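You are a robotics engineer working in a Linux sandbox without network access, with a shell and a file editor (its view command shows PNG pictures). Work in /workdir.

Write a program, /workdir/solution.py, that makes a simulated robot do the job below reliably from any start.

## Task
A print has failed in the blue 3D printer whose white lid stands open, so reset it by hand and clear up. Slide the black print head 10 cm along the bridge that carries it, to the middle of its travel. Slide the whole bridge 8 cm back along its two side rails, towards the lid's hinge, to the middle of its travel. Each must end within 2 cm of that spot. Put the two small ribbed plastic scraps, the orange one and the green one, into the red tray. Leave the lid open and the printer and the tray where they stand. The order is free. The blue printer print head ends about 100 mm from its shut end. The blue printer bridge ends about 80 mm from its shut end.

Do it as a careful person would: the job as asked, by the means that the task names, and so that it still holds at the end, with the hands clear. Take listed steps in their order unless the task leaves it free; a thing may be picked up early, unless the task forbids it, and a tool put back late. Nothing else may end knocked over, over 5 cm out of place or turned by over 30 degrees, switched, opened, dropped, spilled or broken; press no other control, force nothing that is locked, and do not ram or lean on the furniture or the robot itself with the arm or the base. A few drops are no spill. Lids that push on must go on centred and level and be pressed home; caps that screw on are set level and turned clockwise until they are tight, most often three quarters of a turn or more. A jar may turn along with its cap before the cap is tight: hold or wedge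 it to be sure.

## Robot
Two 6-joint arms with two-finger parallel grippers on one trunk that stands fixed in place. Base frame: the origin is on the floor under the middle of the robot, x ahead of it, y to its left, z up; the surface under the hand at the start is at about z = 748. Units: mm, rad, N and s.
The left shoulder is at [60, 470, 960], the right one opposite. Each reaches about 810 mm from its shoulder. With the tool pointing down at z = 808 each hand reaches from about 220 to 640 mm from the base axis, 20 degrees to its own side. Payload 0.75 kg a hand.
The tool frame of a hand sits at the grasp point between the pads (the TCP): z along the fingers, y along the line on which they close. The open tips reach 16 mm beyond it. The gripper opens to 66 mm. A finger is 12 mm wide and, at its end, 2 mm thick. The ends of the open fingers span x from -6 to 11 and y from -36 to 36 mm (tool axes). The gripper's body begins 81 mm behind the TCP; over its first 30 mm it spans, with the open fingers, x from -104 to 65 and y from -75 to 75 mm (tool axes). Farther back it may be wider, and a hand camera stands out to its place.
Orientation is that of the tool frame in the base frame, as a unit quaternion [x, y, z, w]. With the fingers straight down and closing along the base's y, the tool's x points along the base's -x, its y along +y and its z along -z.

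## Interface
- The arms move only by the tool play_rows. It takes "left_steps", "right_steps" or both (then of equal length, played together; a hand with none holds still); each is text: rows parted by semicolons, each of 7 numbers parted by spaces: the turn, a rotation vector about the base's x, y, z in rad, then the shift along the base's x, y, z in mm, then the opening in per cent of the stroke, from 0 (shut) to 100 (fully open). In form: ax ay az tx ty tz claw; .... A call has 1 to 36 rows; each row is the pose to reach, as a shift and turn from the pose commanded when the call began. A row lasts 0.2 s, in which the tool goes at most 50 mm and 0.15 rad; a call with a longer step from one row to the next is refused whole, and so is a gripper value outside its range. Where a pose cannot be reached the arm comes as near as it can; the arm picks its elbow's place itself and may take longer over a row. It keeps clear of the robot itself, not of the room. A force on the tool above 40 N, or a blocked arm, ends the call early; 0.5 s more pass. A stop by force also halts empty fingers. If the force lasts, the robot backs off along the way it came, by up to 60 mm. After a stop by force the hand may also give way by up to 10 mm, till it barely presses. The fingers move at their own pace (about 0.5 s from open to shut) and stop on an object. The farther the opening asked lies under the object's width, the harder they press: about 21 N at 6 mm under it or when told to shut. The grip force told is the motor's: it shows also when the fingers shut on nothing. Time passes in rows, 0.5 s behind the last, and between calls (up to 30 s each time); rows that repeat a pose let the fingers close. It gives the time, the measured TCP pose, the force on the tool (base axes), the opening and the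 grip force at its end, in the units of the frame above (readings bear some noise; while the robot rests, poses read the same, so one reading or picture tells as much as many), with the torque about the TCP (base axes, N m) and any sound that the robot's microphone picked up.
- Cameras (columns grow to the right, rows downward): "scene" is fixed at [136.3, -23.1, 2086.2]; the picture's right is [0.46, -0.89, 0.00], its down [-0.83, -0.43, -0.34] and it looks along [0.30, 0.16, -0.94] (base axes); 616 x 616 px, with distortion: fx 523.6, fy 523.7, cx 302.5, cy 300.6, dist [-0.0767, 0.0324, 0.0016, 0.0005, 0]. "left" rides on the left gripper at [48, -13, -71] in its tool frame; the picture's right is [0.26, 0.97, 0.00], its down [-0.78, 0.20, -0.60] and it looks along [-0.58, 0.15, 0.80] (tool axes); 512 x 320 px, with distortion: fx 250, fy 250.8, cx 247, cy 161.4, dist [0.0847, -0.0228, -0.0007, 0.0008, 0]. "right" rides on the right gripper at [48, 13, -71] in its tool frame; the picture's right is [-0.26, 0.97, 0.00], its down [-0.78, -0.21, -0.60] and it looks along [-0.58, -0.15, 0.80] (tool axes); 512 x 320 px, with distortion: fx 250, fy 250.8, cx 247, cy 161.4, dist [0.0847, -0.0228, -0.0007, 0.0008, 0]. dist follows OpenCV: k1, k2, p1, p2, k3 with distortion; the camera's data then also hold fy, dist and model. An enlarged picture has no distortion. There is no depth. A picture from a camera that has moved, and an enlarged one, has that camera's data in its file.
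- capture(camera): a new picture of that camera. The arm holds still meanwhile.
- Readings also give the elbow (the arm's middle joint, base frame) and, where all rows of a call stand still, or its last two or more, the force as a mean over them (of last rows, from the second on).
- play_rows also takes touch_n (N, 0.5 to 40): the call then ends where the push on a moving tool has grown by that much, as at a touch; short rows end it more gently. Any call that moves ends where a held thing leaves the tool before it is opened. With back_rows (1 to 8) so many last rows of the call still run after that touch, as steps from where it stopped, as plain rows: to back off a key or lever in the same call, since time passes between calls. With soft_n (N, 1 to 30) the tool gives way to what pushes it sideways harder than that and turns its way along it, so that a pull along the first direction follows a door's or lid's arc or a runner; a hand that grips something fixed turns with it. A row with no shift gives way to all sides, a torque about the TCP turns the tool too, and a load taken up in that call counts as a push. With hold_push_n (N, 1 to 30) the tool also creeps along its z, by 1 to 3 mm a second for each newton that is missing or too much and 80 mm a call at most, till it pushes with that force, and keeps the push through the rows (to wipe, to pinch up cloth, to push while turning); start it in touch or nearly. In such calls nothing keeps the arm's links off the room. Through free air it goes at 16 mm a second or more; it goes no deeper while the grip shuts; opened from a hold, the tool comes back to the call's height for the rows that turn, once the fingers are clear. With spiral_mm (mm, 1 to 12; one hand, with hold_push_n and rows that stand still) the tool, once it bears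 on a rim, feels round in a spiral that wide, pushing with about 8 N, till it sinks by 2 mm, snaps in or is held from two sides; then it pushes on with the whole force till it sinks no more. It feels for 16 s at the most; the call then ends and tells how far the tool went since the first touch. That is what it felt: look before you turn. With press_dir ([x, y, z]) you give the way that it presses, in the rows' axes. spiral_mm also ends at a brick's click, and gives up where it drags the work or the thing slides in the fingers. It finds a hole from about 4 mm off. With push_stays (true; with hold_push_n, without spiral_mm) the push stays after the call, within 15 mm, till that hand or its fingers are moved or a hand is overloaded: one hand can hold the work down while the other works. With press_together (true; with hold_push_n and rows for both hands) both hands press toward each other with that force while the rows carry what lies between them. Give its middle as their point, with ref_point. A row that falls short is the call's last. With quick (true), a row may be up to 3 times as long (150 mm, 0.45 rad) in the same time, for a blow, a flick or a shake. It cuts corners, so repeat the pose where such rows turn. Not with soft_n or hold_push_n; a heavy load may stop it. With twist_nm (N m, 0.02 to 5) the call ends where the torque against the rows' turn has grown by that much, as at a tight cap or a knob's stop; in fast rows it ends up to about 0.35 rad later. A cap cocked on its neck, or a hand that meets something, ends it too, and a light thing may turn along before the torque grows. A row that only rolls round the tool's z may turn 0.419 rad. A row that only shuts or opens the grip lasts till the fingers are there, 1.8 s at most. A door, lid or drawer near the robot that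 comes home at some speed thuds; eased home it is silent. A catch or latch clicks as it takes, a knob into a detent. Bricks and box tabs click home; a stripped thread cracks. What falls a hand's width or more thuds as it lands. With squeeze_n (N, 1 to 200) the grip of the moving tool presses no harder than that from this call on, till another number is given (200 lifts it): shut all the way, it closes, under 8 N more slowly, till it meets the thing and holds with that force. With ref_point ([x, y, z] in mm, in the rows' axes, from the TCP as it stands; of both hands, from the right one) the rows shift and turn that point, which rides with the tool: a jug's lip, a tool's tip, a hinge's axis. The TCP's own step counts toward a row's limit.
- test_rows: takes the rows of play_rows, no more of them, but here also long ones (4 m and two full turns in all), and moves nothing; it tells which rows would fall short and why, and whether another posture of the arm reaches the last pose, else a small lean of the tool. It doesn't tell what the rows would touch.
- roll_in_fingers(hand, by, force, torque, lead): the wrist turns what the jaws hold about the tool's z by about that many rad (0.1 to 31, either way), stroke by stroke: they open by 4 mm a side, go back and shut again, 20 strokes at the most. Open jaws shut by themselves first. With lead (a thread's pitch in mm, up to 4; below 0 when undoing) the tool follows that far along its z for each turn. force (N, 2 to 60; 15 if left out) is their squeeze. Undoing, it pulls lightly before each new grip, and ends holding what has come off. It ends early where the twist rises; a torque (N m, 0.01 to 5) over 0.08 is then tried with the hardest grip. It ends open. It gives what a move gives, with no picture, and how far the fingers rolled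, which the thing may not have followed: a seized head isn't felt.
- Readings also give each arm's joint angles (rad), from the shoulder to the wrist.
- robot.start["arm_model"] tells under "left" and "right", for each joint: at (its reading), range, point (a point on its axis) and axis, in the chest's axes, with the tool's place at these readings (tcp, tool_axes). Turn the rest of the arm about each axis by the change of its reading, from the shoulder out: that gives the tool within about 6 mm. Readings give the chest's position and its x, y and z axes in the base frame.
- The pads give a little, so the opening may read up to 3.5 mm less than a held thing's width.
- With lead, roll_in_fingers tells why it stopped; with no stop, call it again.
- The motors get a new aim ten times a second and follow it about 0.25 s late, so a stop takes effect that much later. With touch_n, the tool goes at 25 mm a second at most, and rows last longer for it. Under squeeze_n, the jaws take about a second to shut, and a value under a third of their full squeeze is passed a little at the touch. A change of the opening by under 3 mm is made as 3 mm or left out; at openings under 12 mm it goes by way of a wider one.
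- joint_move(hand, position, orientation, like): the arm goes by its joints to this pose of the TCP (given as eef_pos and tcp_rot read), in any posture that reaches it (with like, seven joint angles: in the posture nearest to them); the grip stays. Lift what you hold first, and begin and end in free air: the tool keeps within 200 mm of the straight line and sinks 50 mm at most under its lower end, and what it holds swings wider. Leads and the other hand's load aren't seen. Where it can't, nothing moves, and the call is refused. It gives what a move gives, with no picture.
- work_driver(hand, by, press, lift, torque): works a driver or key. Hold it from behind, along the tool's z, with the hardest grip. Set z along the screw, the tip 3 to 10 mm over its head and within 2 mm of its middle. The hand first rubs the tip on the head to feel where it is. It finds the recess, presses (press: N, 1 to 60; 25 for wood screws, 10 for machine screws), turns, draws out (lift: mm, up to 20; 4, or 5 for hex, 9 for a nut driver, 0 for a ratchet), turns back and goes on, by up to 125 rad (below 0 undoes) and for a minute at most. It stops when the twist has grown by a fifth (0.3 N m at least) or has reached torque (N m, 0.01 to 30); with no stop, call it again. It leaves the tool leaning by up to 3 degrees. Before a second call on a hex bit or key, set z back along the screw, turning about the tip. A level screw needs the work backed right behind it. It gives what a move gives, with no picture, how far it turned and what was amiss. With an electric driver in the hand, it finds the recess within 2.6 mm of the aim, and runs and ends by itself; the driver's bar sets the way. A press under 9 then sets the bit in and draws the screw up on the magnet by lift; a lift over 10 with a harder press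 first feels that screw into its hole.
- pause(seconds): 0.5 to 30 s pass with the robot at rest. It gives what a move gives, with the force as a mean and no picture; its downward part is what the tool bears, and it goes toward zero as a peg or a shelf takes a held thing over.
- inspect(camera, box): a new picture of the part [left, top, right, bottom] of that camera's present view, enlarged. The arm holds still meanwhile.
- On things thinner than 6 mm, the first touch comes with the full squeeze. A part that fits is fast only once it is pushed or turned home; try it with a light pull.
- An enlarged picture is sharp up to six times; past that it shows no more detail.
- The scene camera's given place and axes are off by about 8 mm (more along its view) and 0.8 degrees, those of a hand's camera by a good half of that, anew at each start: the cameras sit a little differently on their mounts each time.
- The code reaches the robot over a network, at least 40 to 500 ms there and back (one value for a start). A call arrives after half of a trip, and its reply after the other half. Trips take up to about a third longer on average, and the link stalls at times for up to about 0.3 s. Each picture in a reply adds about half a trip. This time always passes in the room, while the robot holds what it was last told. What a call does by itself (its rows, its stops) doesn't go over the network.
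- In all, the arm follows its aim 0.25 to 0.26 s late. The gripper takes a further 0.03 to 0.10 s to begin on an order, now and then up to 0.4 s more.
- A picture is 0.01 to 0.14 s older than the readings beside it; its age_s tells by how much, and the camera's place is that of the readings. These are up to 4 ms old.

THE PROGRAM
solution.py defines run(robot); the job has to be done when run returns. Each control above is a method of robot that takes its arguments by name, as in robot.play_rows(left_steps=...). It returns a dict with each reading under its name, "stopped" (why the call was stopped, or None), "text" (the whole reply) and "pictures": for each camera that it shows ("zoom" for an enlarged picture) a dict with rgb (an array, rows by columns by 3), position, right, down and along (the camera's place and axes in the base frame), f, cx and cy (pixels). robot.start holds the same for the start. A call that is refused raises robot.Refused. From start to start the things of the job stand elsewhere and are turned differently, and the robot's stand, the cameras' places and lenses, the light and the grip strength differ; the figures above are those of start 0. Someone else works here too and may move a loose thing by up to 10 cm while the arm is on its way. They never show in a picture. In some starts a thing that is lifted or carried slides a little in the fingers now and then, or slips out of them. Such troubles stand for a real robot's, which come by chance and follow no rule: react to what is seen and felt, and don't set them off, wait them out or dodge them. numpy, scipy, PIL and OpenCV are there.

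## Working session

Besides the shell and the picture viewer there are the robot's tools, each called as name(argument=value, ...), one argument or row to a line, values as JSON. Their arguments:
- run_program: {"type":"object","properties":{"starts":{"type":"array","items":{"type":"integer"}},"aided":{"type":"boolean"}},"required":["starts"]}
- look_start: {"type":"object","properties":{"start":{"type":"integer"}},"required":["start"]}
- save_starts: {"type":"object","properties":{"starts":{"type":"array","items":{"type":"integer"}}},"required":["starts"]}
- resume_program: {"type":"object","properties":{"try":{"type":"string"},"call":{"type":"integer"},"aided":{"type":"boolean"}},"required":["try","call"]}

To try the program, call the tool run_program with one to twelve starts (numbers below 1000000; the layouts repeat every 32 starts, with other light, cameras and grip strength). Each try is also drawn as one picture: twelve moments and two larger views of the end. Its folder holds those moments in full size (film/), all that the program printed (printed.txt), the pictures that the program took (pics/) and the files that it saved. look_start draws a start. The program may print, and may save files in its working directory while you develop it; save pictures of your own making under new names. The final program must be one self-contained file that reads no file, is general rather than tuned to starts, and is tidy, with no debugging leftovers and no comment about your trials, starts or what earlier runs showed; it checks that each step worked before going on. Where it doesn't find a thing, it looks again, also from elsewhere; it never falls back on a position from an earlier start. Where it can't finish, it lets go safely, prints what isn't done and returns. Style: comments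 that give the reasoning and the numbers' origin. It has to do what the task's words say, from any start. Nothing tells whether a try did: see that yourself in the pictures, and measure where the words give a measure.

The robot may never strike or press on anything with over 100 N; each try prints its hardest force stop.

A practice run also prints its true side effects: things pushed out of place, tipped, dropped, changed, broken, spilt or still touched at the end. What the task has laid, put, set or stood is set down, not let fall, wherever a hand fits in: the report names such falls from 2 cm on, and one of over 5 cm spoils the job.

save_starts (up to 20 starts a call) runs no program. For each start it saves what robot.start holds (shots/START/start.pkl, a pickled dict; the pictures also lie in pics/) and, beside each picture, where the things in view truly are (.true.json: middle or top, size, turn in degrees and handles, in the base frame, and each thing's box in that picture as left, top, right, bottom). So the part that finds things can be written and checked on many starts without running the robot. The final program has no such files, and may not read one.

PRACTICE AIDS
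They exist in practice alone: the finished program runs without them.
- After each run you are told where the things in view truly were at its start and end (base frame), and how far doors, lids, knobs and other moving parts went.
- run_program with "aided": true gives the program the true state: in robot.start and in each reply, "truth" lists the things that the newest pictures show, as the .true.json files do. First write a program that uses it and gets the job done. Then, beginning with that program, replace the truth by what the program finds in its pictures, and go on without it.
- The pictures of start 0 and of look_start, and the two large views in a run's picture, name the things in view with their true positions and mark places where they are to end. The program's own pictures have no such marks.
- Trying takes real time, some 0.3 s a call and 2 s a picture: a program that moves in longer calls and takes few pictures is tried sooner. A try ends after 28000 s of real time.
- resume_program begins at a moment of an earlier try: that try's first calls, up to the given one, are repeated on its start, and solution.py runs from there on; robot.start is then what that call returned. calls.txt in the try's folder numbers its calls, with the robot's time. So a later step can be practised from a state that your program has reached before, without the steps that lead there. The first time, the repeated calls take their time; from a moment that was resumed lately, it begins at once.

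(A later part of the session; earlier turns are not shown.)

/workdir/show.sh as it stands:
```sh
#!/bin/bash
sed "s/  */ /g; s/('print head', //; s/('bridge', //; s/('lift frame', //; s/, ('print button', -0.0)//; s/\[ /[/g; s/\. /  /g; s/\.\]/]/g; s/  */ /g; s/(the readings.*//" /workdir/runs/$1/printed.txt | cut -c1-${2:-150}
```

run_program(
  starts=[439,440,441,442,443,444,445,446,447,468,469,479],
  aided=true,
)

```text
start 439: the program ran to its end; ended at 173 s after 121 calls; force stops 0; side effects: none; picture: runs/024_start439/film.png
truly, at the start (base frame, mm): blue printer print head middle [670.0, 580.0, 1067.0], slid to 0.0 (shut 0.0, open 200.0); blue printer bridge middle [541.0, 571.0, 1073.0], slid to 160.0 (shut 0.0, open 165.0); support scrap middle [397.0, -8.0, 750.0], turned -17.0 degrees; reject tray middle [599.0, 68.0, 762.0], turned -152.0 degrees; support scrap middle [444.0, 172.0, 750.0], turned 34.0 degrees; blue printer lift frame middle [585.0, 419.0, 1071.0], slid to 0.4 (shut 0.0, open 144.0); blue printer lid middle [545.0, 275.0, 1260.0], turned to 100.0 degrees (shut 0.0, open 100.0); filament spool middle [380.0, 479.0, 888.0], turned -88.0 degrees; blue printer door middle [516.0, 645.0, 977.0], turned to 0.0 degrees (shut 0.0, open 110.0); build plate middle [583.0, 501.0, 892.0], turned -178.0 degrees; blue printer middle [538.0, 483.0, 922.0], turned -178.0 degrees
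truly, at the end (base frame, mm): blue printer print head middle [579.0, 497.0, 1066.0], slid to 93.7 (shut 0.0, open 200.0); blue printer bridge middle [544.0, 492.0, 1072.0], slid to 80.7 (shut 0.0, open 165.0); support scrap middle [561.0, 45.0, 754.0], turned 17.0 degrees; reject tray middle [599.0, 68.0, 762.0], turned -152.0 degrees; support scrap middle [598.0, 61.0, 754.0], turned 14.0 degrees; filament spool middle [380.0, 479.0, 888.0], turned -88.0 degrees
truly, parts that move: blue printer print head slides from 0 (shut) to 200 (open) mm: 0 at the start, 0 to 93.7 on the way, 93.7 at the end; blue printer bridge slides from 0 (shut) to 165 (open) mm: 160 at the start, 76.6 to 160 on the way, 80.7 at the end; blue printer lift frame slides from 0 (shut) to 144 (open) mm: 0.4 at the start, 0.4 to 1.4 on the way, 1.4 at the end; blue printer lid turns from 0 (shut) to 100 (open) degrees: 100 at the start, 100 to 100 on the way, 100 at the end; blue printer door turns from 0 (shut) to 110 (open) degrees: 0 at the start, 0 to 0 on the way, 0 at the end

start 440: the program ran to its end; ended at 237 s after 137 calls; force stops 0; side effects: none; picture: runs/024_start440/film.png
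truly, at the start (base frame, mm): blue printer print head middle [676.0, 272.0, 1077.0], slid to 0.0 (shut 0.0, open 200.0); blue printer bridge middle [547.0, 266.0, 1083.0], slid to 160.0 (shut 0.0, open 165.0); support scrap middle [406.0, -125.0, 759.0], turned 155.0 degrees; reject tray middle [623.0, -219.0, 771.0], turned 3.0 degrees; support scrap middle [484.0, -253.0, 759.0], turned 124.0 degrees; blue printer door middle [523.0, 340.0, 986.0], turned to 0.0 degrees (shut 0.0, open 110.0); blue printer power switch middle [405.0, 341.0, 859.0], turned to -12.0 degrees (shut -12.0, open 12.0); filament spool middle [384.0, 176.0, 898.0], turned -89.0 degrees
truly, at the end (base frame, mm): blue printer print head middle [582.0, 189.0, 1076.0], slid to 95.0 (shut 0.0, open 200.0); blue printer bridge middle [548.0, 184.0, 1081.0], slid to 78.6 (shut 0.0, open 165.0); support scrap middle [597.0, -230.0, 763.0], turned 178.0 degrees; reject tray middle [625.0, -218.0, 771.0], turned 3.0 degrees; support scrap middle [641.0, -206.0, 763.0], turned 121.0 degrees; filament spool middle [384.0, 176.0, 898.0], turned -89.0 degrees; blue printer door middle [523.0, 340.0, 986.0], turned to 0.0 degrees (shut 0.0, open 110.0)
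truly, parts that move: blue printer print head slides from 0 (shut) to 200 (open) mm: 0 at the start, 0 to 95 on the way, 95 at the end; blue printer bridge slides from 0 (shut) to 165 (open) mm: 160 at the start, 78.6 to 160 on the way, 78.6 at the end; blue printer door turns from 0 (shut) to 110 (open) degrees: 0 at the start, 0 to 0 on the way, 0 at the end; blue printer power switch turns from -12 (shut) to 12 (open) degrees: -12 at the start, -12 to -12 on the way, -12 at the end; blue printer lid turns from 0 (shut) to 100 (open) degrees: 100 at the start, 100 to 100 on the way, 100 at the end; blue printer lift frame slides from 0 (shut) to 144 (open) mm: 0.4 at the start, 0.4 to 1.9 on the way, 1.9 at the end

start 441: the program ran to its end; ended at 180 s after 122 calls; force stops 0; side effects: none; picture: runs/024_start441/film.png
truly, at the start (base frame, mm): blue printer print head middle [659.0, 329.0, 1071.0], slid to 0.0 (shut 0.0, open 200.0); blue printer bridge middle [531.0, 316.0, 1077.0], slid to 160.0 (shut 0.0, open 165.0); support scrap middle [375.0, -278.0, 754.0], turned 123.0 degrees; reject tray middle [669.0, -110.0, 766.0], turned -147.0 degrees; support scrap middle [524.0, -245.0, 754.0], turned 141.0 degrees; blue printer door middle [502.0, 389.0, 981.0], turned to 0.0 degrees (shut 0.0, open 110.0); blue printer power switch middle [385.0, 383.0, 853.0], turned to -12.0 degrees (shut -12.0, open 12.0); blue printer stop button middle [446.0, 384.0, 856.0], slid to -0.0 (shut 0.0, open 3.0); blue printer print button middle [488.0, 387.0, 856.0], slid to -0.0 (shut 0.0, open 3.0); blue printer level button middle [530.0, 389.0, 856.0], slid to -0.0 (shut 0.0, open 3.0); blue printer load button middle [572.0,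 392.0, 856.0], slid to -0.0 (shut 0.0, open 3.0); blue printer lift frame middle [579.0, 165.0, 1074.0], slid to 0.4 (shut 0.0, open 144.0); build plate middle [574.0, 247.0, 896.0], turned -176.0 degrees
truly, at the end (base frame, mm): blue printer print head middle [565.0, 242.0, 1070.0], slid to 99.0 (shut 0.0, open 200.0); blue printer bridge middle [536.0, 236.0, 1076.0], slid to 79.8 (shut 0.0, open 165.0); support scrap middle [629.0, -123.0, 758.0], turned 115.0 degrees; reject tray middle [669.0, -110.0, 766.0], turned -147.0 degrees; support scrap middle [677.0, -128.0, 758.0], turned -145.0 degrees; blue printer door middle [502.0, 389.0, 981.0], turned to 0.0 degrees (shut 0.0, open 110.0)
truly, parts that move: blue printer print head slides from 0 (shut) to 200 (open) mm: 0 at the start, 0 to 100.9 on the way, 99 at the end; blue printer bridge slides from 0 (shut) to 165 (open) mm: 160 at the start, 79.8 to 160 on the way, 79.8 at the end; blue printer door turns from 0 (shut) to 110 (open) degrees: 0 at the start, 0 to 0 on the way, 0 at the end; blue printer power switch turns from -12 (shut) to 12 (open) degrees: -12 at the start, -12 to -12 on the way, -12 at the end; blue printer stop button slides from 0 (shut) to 3 (open) mm: -0 at the start, -0 to -0 on the way, -0 at the end; blue printer print button slides from 0 (shut) to 3 (open) mm: -0 at the start, -0 to -0 on the way, -0 at the end; blue printer level button slides from 0 (shut) to 3 (open) mm: -0 at the start, -0 to -0 on the way, -0 at the end; blue printer load button slides from 0 (shut) to 3 (open) mm: -0 at the start, -0 to -0 on the way, -0 at the end

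start 442: the program ran to its end; ended at 168 s after 121 calls; force stops 0; side effects: none; picture: runs/024_start442/film.png
truly, at the start (base frame, mm): blue printer print head middle [678.0, 683.0, 1073.0], slid to 0.0 (shut 0.0, open 200.0); blue printer bridge middle [551.0, 665.0, 1078.0], slid to 160.0 (shut 0.0, open 165.0); support scrap middle [422.0, 123.0, 755.0], turned 156.0 degrees; reject tray middle [669.0, 202.0, 767.0], turned -74.0 degrees; support scrap middle [493.0, 10.0, 755.0], turned -107.0 degrees; filament spool middle [397.0, 561.0, 893.0], turned -84.0 degrees; blue printer power switch middle [402.0, 726.0, 854.0], turned to -12.0 degrees (shut -12.0, open 12.0); blue printer door middle [519.0, 737.0, 982.0], turned to 0.0 degrees (shut 0.0, open 110.0)
truly, at the end (base frame, mm): blue printer print head middle [586.0, 588.0, 1071.0], slid to 101.6 (shut 0.0, open 200.0); blue printer bridge middle [559.0, 581.0, 1077.0], slid to 75.6 (shut 0.0, open 165.0); support scrap middle [670.0, 219.0, 759.0], turned -162.0 degrees; reject tray middle [677.0, 204.0, 767.0], turned -73.0 degrees; support scrap middle [681.0, 167.0, 759.0], turned -70.0 degrees
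truly, parts that move: blue printer print head slides from 0 (shut) to 200 (open) mm: 0 at the start, 0 to 101.6 on the way, 101.6 at the end; blue printer bridge slides from 0 (shut) to 165 (open) mm: 160 at the start, 75.6 to 160 on the way, 75.6 at the end; blue printer power switch turns from -12 (shut) to 12 (open) degrees: -12 at the start, -12 to -12 on the way, -12 at the end; blue printer door turns from 0 (shut) to 110 (open) degrees: 0 at the start, 0 to 0 on the way, 0 at the end; blue printer lid turns from 0 (shut) to 100 (open) degrees: 100 at the start, 100 to 100 on the way, 100 at the end; blue printer lift frame slides from 0 (shut) to 144 (open) mm: 0.4 at the start, 0.4 to 1.6 on the way, 1.6 at the end

start 443: the program ran to its end; ended at 194 s after 125 calls; force stops 0; side effects: none; picture: runs/024_start443/film.png
truly, at the start (base frame, mm): blue printer print head middle [692.0, 495.0, 1071.0], slid to 0.0 (shut 0.0, open 200.0); blue printer bridge middle [563.0, 498.0, 1077.0], slid to 160.0 (shut 0.0, open 165.0); support scrap middle [329.0, 13.0, 753.0], turned -32.0 degrees; reject tray middle [599.0, -39.0, 766.0], turned -179.0 degrees; support scrap middle [402.0, -76.0, 753.0], turned 103.0 degrees
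truly, at the end (base frame, mm): blue printer print head middle [588.0, 421.0, 1069.0], slid to 99.7 (shut 0.0, open 200.0); blue printer bridge middle [558.0, 419.0, 1075.0], slid to 80.0 (shut 0.0, open 165.0); support scrap middle [557.0, -22.0, 757.0], turned -75.0 degrees; reject tray middle [599.0, -39.0, 766.0], turned -179.0 degrees; support scrap middle [594.0, -70.0, 757.0], turned 66.0 degrees; filament spool middle [394.0, 422.0, 892.0], turned -94.0 degrees
truly, parts that move: blue printer print head slides from 0 (shut) to 200 (open) mm: 0 at the start, 0 to 99.7 on the way, 99.7 at the end; blue printer bridge slides from 0 (shut) to 165 (open) mm: 160 at the start, 80 to 160 on the way, 80 at the end; blue printer lid turns from 0 (shut) to 100 (open) degrees: 100 at the start, 100 to 100 on the way, 100 at the end; blue printer lift frame slides from 0 (shut) to 144 (open) mm: 0.4 at the start, 0.4 to 2.4 on the way, 2.4 at the end; blue printer door turns from 0 (shut) to 110 (open) degrees: 0 at the start, 0 to 0 on the way, 0 at the end

start 444: the program ran to its end; ended at 221 s after 157 calls; force stops 1, the hardest at 40 N; side effects: none; picture: runs/024_start444/film.png
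truly, at the start (base frame, mm): blue printer print head middle [693.0, 357.0, 1076.0], slid to 0.0 (shut 0.0, open 200.0); blue printer bridge middle [565.0, 368.0, 1082.0], slid to 160.0 (shut 0.0, open 165.0); support scrap middle [388.0, -191.0, 758.0], turned -140.0 degrees; reject tray middle [594.0, -75.0, 770.0], turned -44.0 degrees; support scrap middle [481.0, -231.0, 758.0], turned 127.0 degrees
truly, at the end (base frame, mm): blue printer print head middle [585.0, 288.0, 1074.0], slid to 99.0 (shut 0.0, open 200.0); blue printer bridge middle [555.0, 287.0, 1080.0], slid to 78.9 (shut 0.0, open 165.0); support scrap middle [572.0, -67.0, 762.0], turned -134.0 degrees; reject tray middle [595.0, -76.0, 770.0], turned -44.0 degrees; support scrap middle [608.0, -123.0, 762.0], turned 112.0 degrees; filament spool middle [391.0, 301.0, 897.0], turned -97.0 degrees
truly, parts that move: blue printer print head slides from 0 (shut) to 200 (open) mm: 0 at the start, 0 to 99.6 on the way, 99 at the end; blue printer bridge slides from 0 (shut) to 165 (open) mm: 160 at the start, 75.5 to 160 on the way, 78.9 at the end; blue printer lid turns from 0 (shut) to 100 (open) degrees: 100 at the start, 100 to 100 on the way, 100 at the end; blue printer lift frame slides from 0 (shut) to 144 (open) mm: 0.4 at the start, 0.4 to 2 on the way, 2 at the end; blue printer door turns from 0 (shut) to 110 (open) degrees: 0 at the start, 0 to 0 on the way, 0 at the end; blue printer power switch turns from -12 (shut) to 12 (open) degrees: -12 at the start, -12 to -12 on the way, -12 at the end

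start 445: the program ran to its end; ended at 216 s after 160 calls; force stops 0; side effects: none; picture: runs/024_start445/film.png
truly, at the start (base frame, mm): blue printer print head middle [679.0, 558.0, 1075.0], slid to 0.0 (shut 0.0, open 200.0); blue printer bridge middle [551.0, 543.0, 1081.0], slid to 160.0 (shut 0.0, open 165.0); support scrap middle [457.0, 29.0, 756.0], turned 67.0 degrees; reject tray middle [650.0, 116.0, 769.0], turned -86.0 degrees; support scrap middle [537.0, -113.0, 756.0], turned 34.0 degrees; blue printer lid middle [569.0, 247.0, 1267.0], turned to 100.0 degrees (shut 0.0, open 100.0); blue printer lift frame middle [602.0, 393.0, 1078.0], slid to 0.4 (shut 0.0, open 144.0)
truly, at the end (base frame, mm): blue printer print head middle [590.0, 472.0, 1074.0], slid to 95.6 (shut 0.0, open 200.0); blue printer bridge middle [557.0, 465.0, 1080.0], slid to 81.9 (shut 0.0, open 165.0); support scrap middle [622.0, 97.0, 760.0], turned 100.0 degrees; reject tray middle [647.0, 118.0, 769.0], turned -86.0 degrees; support scrap middle [614.0, 157.0, 760.0], turned 14.0 degrees
truly, parts that move: blue printer print head slides from 0 (shut) to 200 (open) mm: 0 at the start, 0 to 95.6 on the way, 95.6 at the end; blue printer bridge slides from 0 (shut) to 165 (open) mm: 160 at the start, 81.5 to 160 on the way, 81.9 at the end; blue printer lid turns from 0 (shut) to 100 (open) degrees: 100 at the start, 100 to 100 on the way, 100 at the end; blue printer lift frame slides from 0 (shut) to 144 (open) mm: 0.4 at the start, 0.4 to 1.4 on the way, 1.4 at the end; blue printer door turns from 0 (shut) to 110 (open) degrees: 0 at the start, 0 to 0 on the way, 0 at the end

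start 446: the program ran to its end; ended at 198 s after 127 calls; force stops 0; side effects: none; picture: runs/024_start446/film.png
truly, at the start (base frame, mm): blue printer print head middle [618.0, 366.0, 1072.0], slid to 0.0 (shut 0.0, open 200.0); blue printer bridge middle [490.0, 349.0, 1078.0], slid to 160.0 (shut 0.0, open 165.0); support scrap middle [403.0, -232.0, 753.0], turned 40.0 degrees; reject tray middle [643.0, -93.0, 766.0], turned -173.0 degrees; support scrap middle [552.0, -269.0, 753.0], turned -73.0 degrees; blue printer door middle [459.0, 421.0, 981.0], turned to 0.0 degrees (shut 0.0, open 110.0)
truly, at the end (base frame, mm): blue printer print head middle [527.0, 279.0, 1070.0], slid to 99.8 (shut 0.0, open 200.0); blue printer bridge middle [498.0, 271.0, 1076.0], slid to 82.1 (shut 0.0, open 165.0); support scrap middle [605.0, -85.0, 757.0], turned 12.0 degrees; reject tray middle [644.0, -92.0, 766.0], turned -173.0 degrees; support scrap middle [650.0, -127.0, 757.0], turned -96.0 degrees; filament spool middle [336.0, 245.0, 892.0], turned -84.0 degrees; blue printer door middle [459.0, 421.0, 981.0], turned to 0.0 degrees (shut 0.0, open 110.0)
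truly, parts that move: blue printer print head slides from 0 (shut) to 200 (open) mm: 0 at the start, 0 to 99.9 on the way, 99.8 at the end; blue printer bridge slides from 0 (shut) to 165 (open) mm: 160 at the start, 80.5 to 160 on the way, 82.1 at the end; blue printer door turns from 0 (shut) to 110 (open) degrees: 0 at the start, 0 to 0 on the way, 0 at the end; blue printer lift frame slides from 0 (shut) to 144 (open) mm: 0.4 at the start, 0.4 to 1.9 on the way, 1.9 at the end; blue printer lid turns from 0 (shut) to 100 (open) degrees: 100 at the start, 100 to 100 on the way, 100 at the end; blue printer power switch turns from -12 (shut) to 12 (open) degrees: -12 at the start, -12 to -12 on the way, -12 at the end; blue printer stop button slides from 0 (shut) to 3 (open) mm: -0 at the start, -0 to -0 on the way, -0 at the end

start 447: the program ran to its end; ended at 172 s after 125 calls; force stops 0; side effects: none; picture: runs/024_start447/film.png
truly, at the start (base frame, mm): blue printer print head middle [673.0, 580.0, 1074.0], slid to 0.0 (shut 0.0, open 200.0); blue printer bridge middle [545.0, 564.0, 1080.0], slid to 160.0 (shut 0.0, open 165.0); support scrap middle [377.0, 198.0, 756.0], turned 33.0 degrees; reject tray middle [649.0, 103.0, 768.0], turned 148.0 degrees; support scrap middle [486.0, 48.0, 756.0], turned -106.0 degrees; blue printer lid middle [565.0, 269.0, 1266.0], turned to 100.0 degrees (shut 0.0, open 100.0); filament spool middle [389.0, 463.0, 894.0], turned -85.0 degrees; blue printer lift frame middle [597.0, 415.0, 1077.0], slid to 0.4 (shut 0.0, open 144.0); blue printer door middle [515.0, 637.0, 983.0], turned to 0.0 degrees (shut 0.0, open 110.0)
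truly, at the end (base frame, mm): blue printer print head middle [586.0, 492.0, 1073.0], slid to 94.4 (shut 0.0, open 200.0); blue printer bridge middle [552.0, 484.0, 1079.0], slid to 79.2 (shut 0.0, open 165.0); support scrap middle [599.0, 114.0, 760.0], turned 3.0 degrees; reject tray middle [651.0, 97.0, 768.0], turned 149.0 degrees; support scrap middle [596.0, 88.0, 769.0], turned 86.0 degrees; filament spool middle [389.0, 463.0, 894.0], turned -85.0 degrees
truly, parts that move: blue printer print head slides from 0 (shut) to 200 (open) mm: 0 at the start, 0 to 94.4 on the way, 94.4 at the end; blue printer bridge slides from 0 (shut) to 165 (open) mm: 160 at the start, 72.1 to 160 on the way, 79.2 at the end; blue printer lid turns from 0 (shut) to 100 (open) degrees: 100 at the start, 100 to 100 on the way, 100 at the end; blue printer lift frame slides from 0 (shut) to 144 (open) mm: 0.4 at the start, 0.4 to 1.6 on the way, 1.6 at the end; blue printer door turns from 0 (shut) to 110 (open) degrees: 0 at the start, 0 to 0 on the way, 0 at the end

start 468: the program ran to its end; ended at 235 s after 132 calls; force stops 0; side effects: none; picture: runs/024_start468/film.png
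truly, at the start (base frame, mm): blue printer print head middle [668.0, 468.0, 1082.0], slid to 0.0 (shut 0.0, open 200.0); blue printer bridge middle [539.0, 471.0, 1087.0], slid to 160.0 (shut 0.0, open 165.0); support scrap middle [450.0, 130.0, 764.0], turned 7.0 degrees; reject tray middle [568.0, -15.0, 776.0], turned -6.0 degrees; support scrap middle [348.0, -13.0, 764.0], turned 165.0 degrees
truly, at the end (base frame, mm): blue printer print head middle [560.0, 395.0, 1079.0], slid to 103.2 (shut 0.0, open 200.0); blue printer bridge middle [534.0, 392.0, 1085.0], slid to 80.7 (shut 0.0, open 165.0); support scrap middle [540.0, -58.0, 768.0], turned 57.0 degrees; reject tray middle [568.0, -15.0, 776.0], turned -6.0 degrees; support scrap middle [568.0, -5.0, 768.0], turned 178.0 degrees; filament spool middle [370.0, 393.0, 902.0], turned -93.0 degrees
truly, parts that move: blue printer print head slides from 0 (shut) to 200 (open) mm: 0 at the start, 0 to 103.2 on the way, 103.2 at the end; blue printer bridge slides from 0 (shut) to 165 (open) mm: 160 at the start, 80 to 160 on the way, 80.7 at the end; blue printer door turns from 0 (shut) to 110 (open) degrees: 0 at the start, 0 to 0 on the way, 0 at the end; blue printer lid turns from 0 (shut) to 100 (open) degrees: 100 at the start, 100 to 100 on the way, 100 at the end; blue printer lift frame slides from 0 (shut) to 144 (open) mm: 0.4 at the start, 0.4 to 2.6 on the way, 2.6 at the end

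start 469: the program ran to its end; ended at 199 s after 138 calls; force stops 0; side effects: none; picture: runs/024_start469/film.png
truly, at the start (base frame, mm): blue printer print head middle [659.0, 217.0, 1074.0], slid to 0.0 (shut 0.0, open 200.0); blue printer bridge middle [530.0, 225.0, 1080.0], slid to 160.0 (shut 0.0, open 165.0); support scrap middle [300.0, -345.0, 756.0], turned -150.0 degrees; reject tray middle [569.0, -209.0, 769.0], turned 18.0 degrees; support scrap middle [367.0, -263.0, 756.0], turned 155.0 degrees; blue printer door middle [514.0, 302.0, 984.0], turned to 0.0 degrees (shut 0.0, open 110.0); blue printer power switch middle [397.0, 315.0, 856.0], turned to -12.0 degrees (shut -12.0, open 12.0); filament spool middle [359.0, 154.0, 895.0], turned -96.0 degrees
truly, at the end (base frame, mm): blue printer print head middle [555.0, 149.0, 1073.0], slid to 96.9 (shut 0.0, open 200.0); blue printer bridge middle [523.0, 147.0, 1079.0], slid to 82.2 (shut 0.0, open 165.0); support scrap middle [555.0, -218.0, 760.0], turned 175.0 degrees; reject tray middle [570.0, -209.0, 769.0], turned 18.0 degrees; support scrap middle [600.0, -190.0, 760.0], turned 114.0 degrees; filament spool middle [359.0, 154.0, 895.0], turned -96.0 degrees; blue printer door middle [514.0, 302.0, 984.0], turned to 0.0 degrees (shut 0.0, open 110.0)
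truly, parts that move: blue printer print head slides from 0 (shut) to 200 (open) mm: 0 at the start, 0 to 100 on the way, 96.9 at the end; blue printer bridge slides from 0 (shut) to 165 (open) mm: 160 at the start, 79.3 to 160 on the way, 82.2 at the end; blue printer door turns from 0 (shut) to 110 (open) degrees: 0 at the start, 0 to 0 on the way, 0 at the end; blue printer power switch turns from -12 (shut) to 12 (open) degrees: -12 at the start, -12 to -12 on the way, -12 at the end; blue printer lift frame slides from 0 (shut) to 144 (open) mm: 0.4 at the start, 0.4 to 1.6 on the way, 1.6 at the end; blue printer lid turns from 0 (shut) to 100 (open) degrees: 100 at the start, 100 to 100 on the way, 100 at the end

start 479: the program ran to its end; ended at 244 s after 147 calls; force stops 0; side effects: none; picture: runs/024_start479/film.png
truly, at the start (base frame, mm): blue printer print head middle [673.0, 580.0, 1074.0], slid to 0.0 (shut 0.0, open 200.0); blue printer bridge middle [545.0, 564.0, 1080.0], slid to 160.0 (shut 0.0, open 165.0); support scrap middle [377.0, 198.0, 756.0], turned 33.0 degrees; reject tray middle [649.0, 103.0, 768.0], turned 148.0 degrees; support scrap middle [486.0, 48.0, 756.0], turned -106.0 degrees; blue printer power switch middle [398.0, 628.0, 856.0], turned to -12.0 degrees (shut -12.0, open 12.0); blue printer door middle [515.0, 637.0, 983.0], turned to 0.0 degrees (shut 0.0, open 110.0)
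truly, at the end (base frame, mm): blue printer print head middle [587.0, 492.0, 1073.0], slid to 93.1 (shut 0.0, open 200.0); blue printer bridge middle [552.0, 484.0, 1078.0], slid to 79.3 (shut 0.0, open 165.0); support scrap middle [604.0, 102.0, 760.0], turned 12.0 degrees; reject tray middle [645.0, 108.0, 768.0], turned 146.0 degrees; support scrap middle [592.0, 136.0, 769.0], turned -98.0 degrees; filament spool middle [389.0, 463.0, 894.0], turned -85.0 degrees
truly, parts that move: blue printer print head slides from 0 (shut) to 200 (open) mm: 0 at the start, 0 to 93.1 on the way, 93.1 at the end; blue printer bridge slides from 0 (shut) to 165 (open) mm: 160 at the start, 77.3 to 160 on the way, 79.3 at the end; blue printer power switch turns from -12 (shut) to 12 (open) degrees: -12 at the start, -12 to -12 on the way, -12 at the end; blue printer door turns from 0 (shut) to 110 (open) degrees: 0 at the start, 0 to 0 on the way, 0 at the end; blue printer lid turns from 0 (shut) to 100 (open) degrees: 100 at the start, 100 to 100 on the way, 100 at the end; blue printer lift frame slides from 0 (shut) to 144 (open) mm: 0.4 at the start, 0.4 to 1.8 on the way, 1.8 at the end
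```

```bash
cd /workdir && cat build.sh && cat brief.sh && ls && ls -d */024* 2>/dev/null | head -20
```

```text
#!/bin/bash
cd /workdir
if [ "$1" = final ]; then cat src/p?.py | grep -v '#DEV$' > solution.py; else cat src/p?.py dev/wrap.py $1 > solution.py; fi
python -m py_compile solution.py && wc -l solution.py
#!/bin/bash
/workdir/show.sh $1 110 | grep -E "${2:-HEAD|Setback|Not done|width|no fit|Trace|Error}" | sed 's/stopped in row [0-9]* //; s/; the commanded.*//; s/the force on the tool passed its limit at/FORCE/; s/second/\//' | tr '\n' ';'; echo
__pycache__
brief.sh
build.sh
dev
pics
runs
shots
show.sh
solution.py
src
start0
view
runs/024_start439
runs/024_start440
runs/024_start441
runs/024_start442
runs/024_start443
runs/024_start444
runs/024_start445
runs/024_start446
runs/024_start447
runs/024_start468
runs/024_start469
runs/024_start479
```

```bash
cd /workdir && ./show.sh 024_start444 170 | head -120; ls runs/024_start444
```

```text
printer [538.7 284.6 750.5 -6.3]
 #1 l go_over_p to [277 374 1255] err [3.3 -2.3 -3.7] way -+-+-- lead [14 -1 -3 -17 -12 6] F [-5 4 -14] w 65.9 bend 1.12
 #2 pic0 left [0.0), 160.0), 0.4)]
printer [550.5 289.5 748.6 -6.6] cam [-2.2 -1.2 2.3 0.1 -0.4 2 ] mount [3.6 0.9 -6.9]
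HEAD [-4.6 158.4] fit 1.03 second 0.81
 #3 l go_over_p to [397 353 1249] err [0.7 0.6 -1.7] way ++--++ lead [18 0 -8 -26 -4 11] F [-13 4 -17] w 65.9 bend 0.81
 #4 pic1 left [0.0), 160.0), 0.4)]
printer [550 286.3 747.8 -6.7] cam [0.2 2.3 1.2 -0.9 -0.4 1.7] mount [4.1 -0 -7 ]
HEAD [-3.7 159.4] fit 1.02 second 0.92
 #6 l locate_pr to [370 447 1170] err [-0.3 -1.8 8.8] way +-+--+ lead [19 -27 26 -17 -17 16] F [14 -2 12] w 0.0 bend 1.20
 #7 l settle to [370 446 1162] err [-1.8 0.8 -2.4] way --++-+ lead [9 -20 11 -8 -12 7] F [13 0 11] w 0.0 bend 1.28
 #8 l settle to [370 447 1145] err [-0.2 0.1 -0.6] way --++-- lead [10 -18 8 -12 -8 6] F [14 0 11] w 0.0 bend 1.34
 #9 l lower to [370 447 1142] err [0.3 0.1 -1.3] way +-+--+ lead [16 -16 2 -20 -3 17] F [13 -1 9] w 0.0 bend 1.36
 #10 l lower to [370 447 1139] err [-0.8 0.1 -1.4] way +-+--+ lead [16 -13 -1 -20 -4 17] F [14 -1 10] w 0.0 bend 1.38
 #11 l lower to [370 447 1136] err [-0.6 0.2 -0.7] way +++--+ lead [11 -3 4 -13 -8 13] F [8 -2 9] w 0.0 bend 1.38
 #12 l lower to [370 447 1133] err [-0.2 0.2 -1.5] way --++-+ lead [9 -3 4 -10 -6 12] F [8 1 8] w 0.0 bend 1.39
 #13 l lower to [370 447 1130] err [-0.1 0.1 -0.8] way --++-+ lead [9 -14 8 -10 -11 8] F [9 0 10] w 0.0 bend 1.40
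 #14 l lower to [370 447 1127] err [1 0.4 -0.1] way --++-- lead [11 -20 12 -16 -9 12] F [12 0 11] w 0.0 bend 1.41
 #15 l lower to [370 447 1124] err [0.8 0.3 3 ] way +-+--+ lead [15 -14 13 -18 -6 18] F [13 -1 14] w 0.0 bend 1.42
 #16 l lower to [370 447 1121] err [0.7 0.5 5.9] way +++--+ lead [11 5 16 -13 -2 9] F [9 -1 22] w 0.0 bend 1.43
printer touched [550.4 285.9 749.8 -6.7]
 #18 l settle to [371 447 1177] err [2.3 -1 -4.9] way ++--+- lead [12 5 -9 -14 1 4] F [-12 0 -14] w 0.0 bend 1.22
 #20 l go_over_p to [397 349 1250] err [1.7 1.6 -1.1] way -+-++- lead [5 2 -8 -12 0 1] F [-12 6 -20] w 65.9 bend 0.79
 #21 pic2 left [0.0), 160.0), 0.6)]
printer [550.4 284.2 749.8 -6.8] cam [0 2 1.7 -1 -0.4 1.6] mount [3.9 0.3 -6.6]
HEAD [-4.5 159.5] fit 1.06 second 0.88
gantry [44 0] spare 0.22
gantry [42 0] spare 0.22
gantry [30 0] spare 0.88
 #22 l slide to [513 374 1136] err [0.3 -1.4 0.9] way +++--+ lead [12 0 10 -19 -10 9] F [2 -1 7] w 65.9 bend 1.17
 #23 pic3 left [0.0), 160.0), 0.6)]
printer [550.3 283.1 749.8 -6.9] cam [0.1 1.4 1.6 -1.4 -0.8 1.4] mount [4.1 -0.5 -7.6]
HEAD [-5 158.5] fit 1.09 second 0.79
 #24 l settle to [519 370 1113] err [-0 1.7 -0.5] way -+++-- lead [5 2 6 -14 -8 11] F [2 0 8] w 65.9 bend 1.24
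 #26 l settle to [526 369 1090] err [-1.1 -0.4 0 ] way -+++-+ lead [8 3 4 -17 -11 22] F [2 0 6] w 53.9 bend 1.30
width 33.1
 #28 l slide to [515 290 1090] err [0.4 4.5 -1.7] way -+-+-- lead [2 3 -11 -22 -16 11] F [-14 8 -3] w 33.0 bend 1.29
 #29 l slide to [515 286 1090] err [0.2 1.8 -1.6] way -+-+-- lead [6 1 -9 -20 -15 10] F [-13 9 -3] w 33.0 bend 1.28
 #31 l settle to [515 287 1138] err [-0.3 -1.2 -4.1] way -+--++ lead [7 1 -14 -12 0 13] F [-16 6 -11] w 53.9 bend 1.10
 #33 l go_over_p to [397 347 1250] err [-0.4 -2.3 6 ] way ++--++ lead [22 -38 15 -20 -12 15] F [-1 0 -10] w 65.9 bend 0.76
 #34 pic4 left [0.0), 75.5), 1.0)]
printer [550.6 282.5 749.7 -7 ] cam [-0.4 1 1.5 -1.1 -0.7 1.2] mount [3.2 -0.1 -6.4]
HEAD [-7.2 74.7] fit 1.10 second 0.90
gantry [44 0] spare 0.19
gantry [42 0] spare 0.18
gantry [44 0] spare 0.19
 #35 l slide to [658 275 1141] err [0.5 6.3 -11.2] way ++-+-+ lead [12 9 -39 -13 1 15] F [-25 8 -14] w 65.9 bend 0.50
 #36 l settle to [658 275 1141] err [2.9 1.4 0.1] way -+-+++ lead [7 -9 -3 -18 -8 12] F [-12 5 -5] w 65.9 bend 0.41
 #37 pic5 left [0.0), 75.5), 1.0)]
printer [550.6 281.8 749.6 -7.1] cam [-0.1 1.1 2.6 -0.8 -0.2 1.7] mount [4.4 0.2 -6.9]
HEAD [-6.8 78.3] fit 0.75 second 0.49
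 #38 l settle to [667 275 1119] err [1.4 -0.8 -2.3] way +-+--- lead [11 -47 7 -22 -11 5] F [32 -12 13] w 65.9 bend 0.51
 #39 l settle to [676 274 1098] err [-1.7 0.2 5.2] way ++++-- lead [12 0 -1 -17 -3 17] F [5 -3 9] w 65.9 bend 0.56
 #40 l settle to [676 274 1098] err [1 1.5 -2.2] way ++-+++ lead [10 -8 0 -13 -10 11] F [-17 6 -7] w 65.9 bend 0.54
width 42.9
 #42 l slide to [624 281 1098] err [22.2 -1.1 -3.1] way ----++ lead [8 -25 6 -15 -14 8] F [-7 0 0] w 44.8 bend 0.52
Setback: stopped in row 9 (left hand): the force on the tool passed its limit at 40 N 
 #44 l settle to [615 291 1144] err [6.4 -1.9 -5.5] way +---++ lead [10 -62 13 -19 3 13] F [4 -2 -6] w 65.8 bend 0.50
 #45 l settle to [615 291 1144] err [-0.1 0.8 0.7] way +-+-++ lead [8 -57 20 -20 7 10] F [28 -10 13] w 65.8 bend 0.52
 #46 l go_over_p to [397 346 1250] err [-5.3 3.4 4.3] way ----+- lead [3 -22 -24 -23 30 4] F [7 -3 4] w 65.8 bend 0.82
 #47 pic6 left [32.9), 80.2), 1.3)]
printer [550.8 281.4 749.6 -7.1] cam [-0.4 0.8 1.2 -1.2 -0.7 1.1] mount [2.9 -0.5 -6.5]
HEAD [45.3 79.6] fit 0.88 second 0.84
gantry [40 0] spare 0.49
gantry [40 0] spare 0.54
gantry [40 0] spare 0.46
 #48 l slide to [615 282 1138] err [0.6 -2.6 -12.2] way ++-+-- lead [12 -10 -18 -25 3 16] F [-22 8 -11] w 65.8 bend 0.71
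 #49 l settle to [615 282 1138] err [3.3 0.1 -2.4] way +-+--+ lead [8 -58 8 -19 0 18] F [19 -8 6] w 65.8 bend 0.70
 #50 pic7 left [32.9), 80.2), 1.3)]
printer [550.8 280.5 749.5 -7.3] cam [-0.2 2 3.9 -1.5 0.4 2.8] mount [4.5 -0.1 -5.5]
HEAD [29.2 85 ] fit 0.74 second 0.69
 #51 l settle to [623 283 1116] err [-0.1 0.5 2.5] way ++++-- lead [8 -50 0 -22 9 14] F [26 -11 12] w 65.8 bend 0.78
 #52 l settle to [631 282 1094] err [-1.5 -0.8 8.7] way +++--- lead [10 -13 6 -25 6 21] F [4 -2 8] w 65.8 bend 0.81
 #53 l settle to [631 282 1094] err [0.1 -0.7 1.1] way ++++-+ lead [12 -13 9 -22 6 31] F [2 -1 5] w 65.8 bend 0.82
width 44.6
 #55 l slide to [578 289 1094] err [2.5 2.8 -4.5] way ----++ lead [3 -54 -3 -32 17 14] F [8 0 -1] w 47.2 bend 0.80
 #57 l settle to [541 303 1143] err [-2.3 -0.5 -1.2] way +---++ lead [9 -42 -12 -22 13 13] F [3 -1 -6] w 65.9 bend 0.82
 #58 l go_over_p to [398 345 1250] err [-4 0.7 5.8] way ----+- lead [14 -30 -5 -27 9 9] F [0 1 -12] w 65.9 bend 0.77
 #59 pic8 left [88.1), 85.4), 1.6)]
printer [551 280.3 749.5 -7.3] cam [-0.4 0.3 1.3 -1.2 -0.6 0.9] mount [3.4 -0.1 -6.2]
HEAD [88.4 84.5] fit 1.05 second 0.78
gantry [40 0] spare 0.73
gantry [40 0] spare 0.73
gantry [40 0] spare 0.73
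 #60 l slide to [573 291 1138] err [1.2 4.4 -8.5] way ++-+-- lead [8 -5 -11 -17 -7 14] F [-18 6 -9] w 65.9 bend 0.99
 #61 pic9 left [88.1), 85.4), 1.6)]
printer [550.8 279.9 749.4 -7.4] cam [0.3 1.4 4.9 -1.9 0.4 0.9] mount [3.9 0 -7.2]
HEAD [86.8 87.9] fit 0.91 second 0.65
 #62 l settle to [581 291 1115] err [1.6 -1.3 -0.8] way -+++-- lead [6 -6 -5 -26 7 29] F [2 0 7] w 65.9 bend 1.05
 #63 l settle to [589 290 1093] err [0.9 -0.8 1.9] way +++--+ lead [10 -9 4 -26 3 30] F [2 -2 7] w 65.9 bend 1.07
width 48.3
 #65 l slide to [579 292 1093] err [2.5 1.4 -1.3] way ----++ lead [6 -47 -4 -37 16 20] F [2 0 -8] w 47.8 bend 1.06
 #66 l slide to [578 287 1093] err [0.4 5.9 -0.7] way -+-++- lead [0 -24 -12 -27 9 17] F [-16 10 -16] w 48.0 bend 1.05
 #67 l slide to [577 282 1093] err [1.1 3.9 -0.9] way -+-+-- lead [0 -9 -7 -25 0 13] F [-16 9 -6] w 47.7 bend 1.03
 #69 l settle to [578 285 1142] err [-0.8 -3.3 -1.7] way -+--++ lead [8 -8 -14 -27 18 22] F [-19 11 -13] w 65.8 bend 0.82
 #70 l go_over_p to [398 345 1249] err [-5.3 0.1 6.9] way +---++ lead [14 -32 0 -25 6 5] F [-1 -1 -11] w 65.8 bend 0.77
 #71 pic10 left [99.0), 78.9), 2.0)]
printer [550.8 280 749.3 -7.4] cam [-0.2 -0.6 0.6 -0.9 -0.8 0.9] mount [3.2 -0.3 -6.4]
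HEAD [100.1 78.8] fit 1.13 second 0.83
 #72 l park to [108 347 1137] err [0.7 4.1 0.7] way --+-+- lead [-18 -6 0 -18 16 -12] F [4 -6 8] w 65.8 bend 1.72
 #73 pic11 scene 
 #74 pic12 scene 
tray [601.3 -74.9 746.4 135.2]
orange [392.9 -190.9 749.3 40 ] [32 22 15] scale 0.96 misfit 0.029
green [485.8 -230.8 749.3 128 ] [32 22 15] scale 0.89 misfit 0.028
release right cost 0.81 [24.8 0.5 4.6 7 35.8 -0.1] bend 0.88 [13 137 189 53 12 59 11 94]
grasp left cost 1.59 [3.8 -0.4 57.3 2.4 -6.7 60.7]
grasp right cost 0.18 [0.1 -0.1 1.6 -0 0 66 ]
 #75 r measure_t to [515 -127 851] err [-5.7 -3.7 -9.8] way ++-+-- lead [4 11 -28 -24 0 24] F [-12 -7 4] w 65.9 bend 1.45
 #76 pic13 right 
tray [594.8 -76.2 746.6 135.3] cam [0.7 0.1 -4.7 -0.6 -0.6 -0.4] sd [5.1 5.7]
grasp right cost 0.32 [0.5 -0.1 12.1 -0 0 65.7]
 #77 r pick to [353 -220 881] err [7 2 4.7] way +-+-++ lead [4 -24 1 -8 5 8] F [11 8 -4] w 65.9 bend 1.84
 #78 pic14 right 
orange [388.6 -192.1 749.3 36 ] [32 22 15] scale 0.87 misfit 0.041 mount [-0.6 0.1 2.1]
grasp right cost 0.26 [0.1 0.3 12.4 0 -0 66 ]
 #79 r pick to [381 -198 817] err [-1.4 -1.5 -1 ] way ++---+ lead [5 10 -15 -11 -4 15] F [-9 -9 4] w 65.9 bend 1.79
 #80 pic15 right 
orange [389.7 -190.8 749.3 36 ] [32 22 15] scale 0.97 misfit 0.062 mount [0.8 0.2 0.6]
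grasp right cost 0.20 [0.5 -0.1 12.7 -0 0.1 66 ]
calls.txt
film
film.png
log.pkl
pics
printed.txt
solution.py
```

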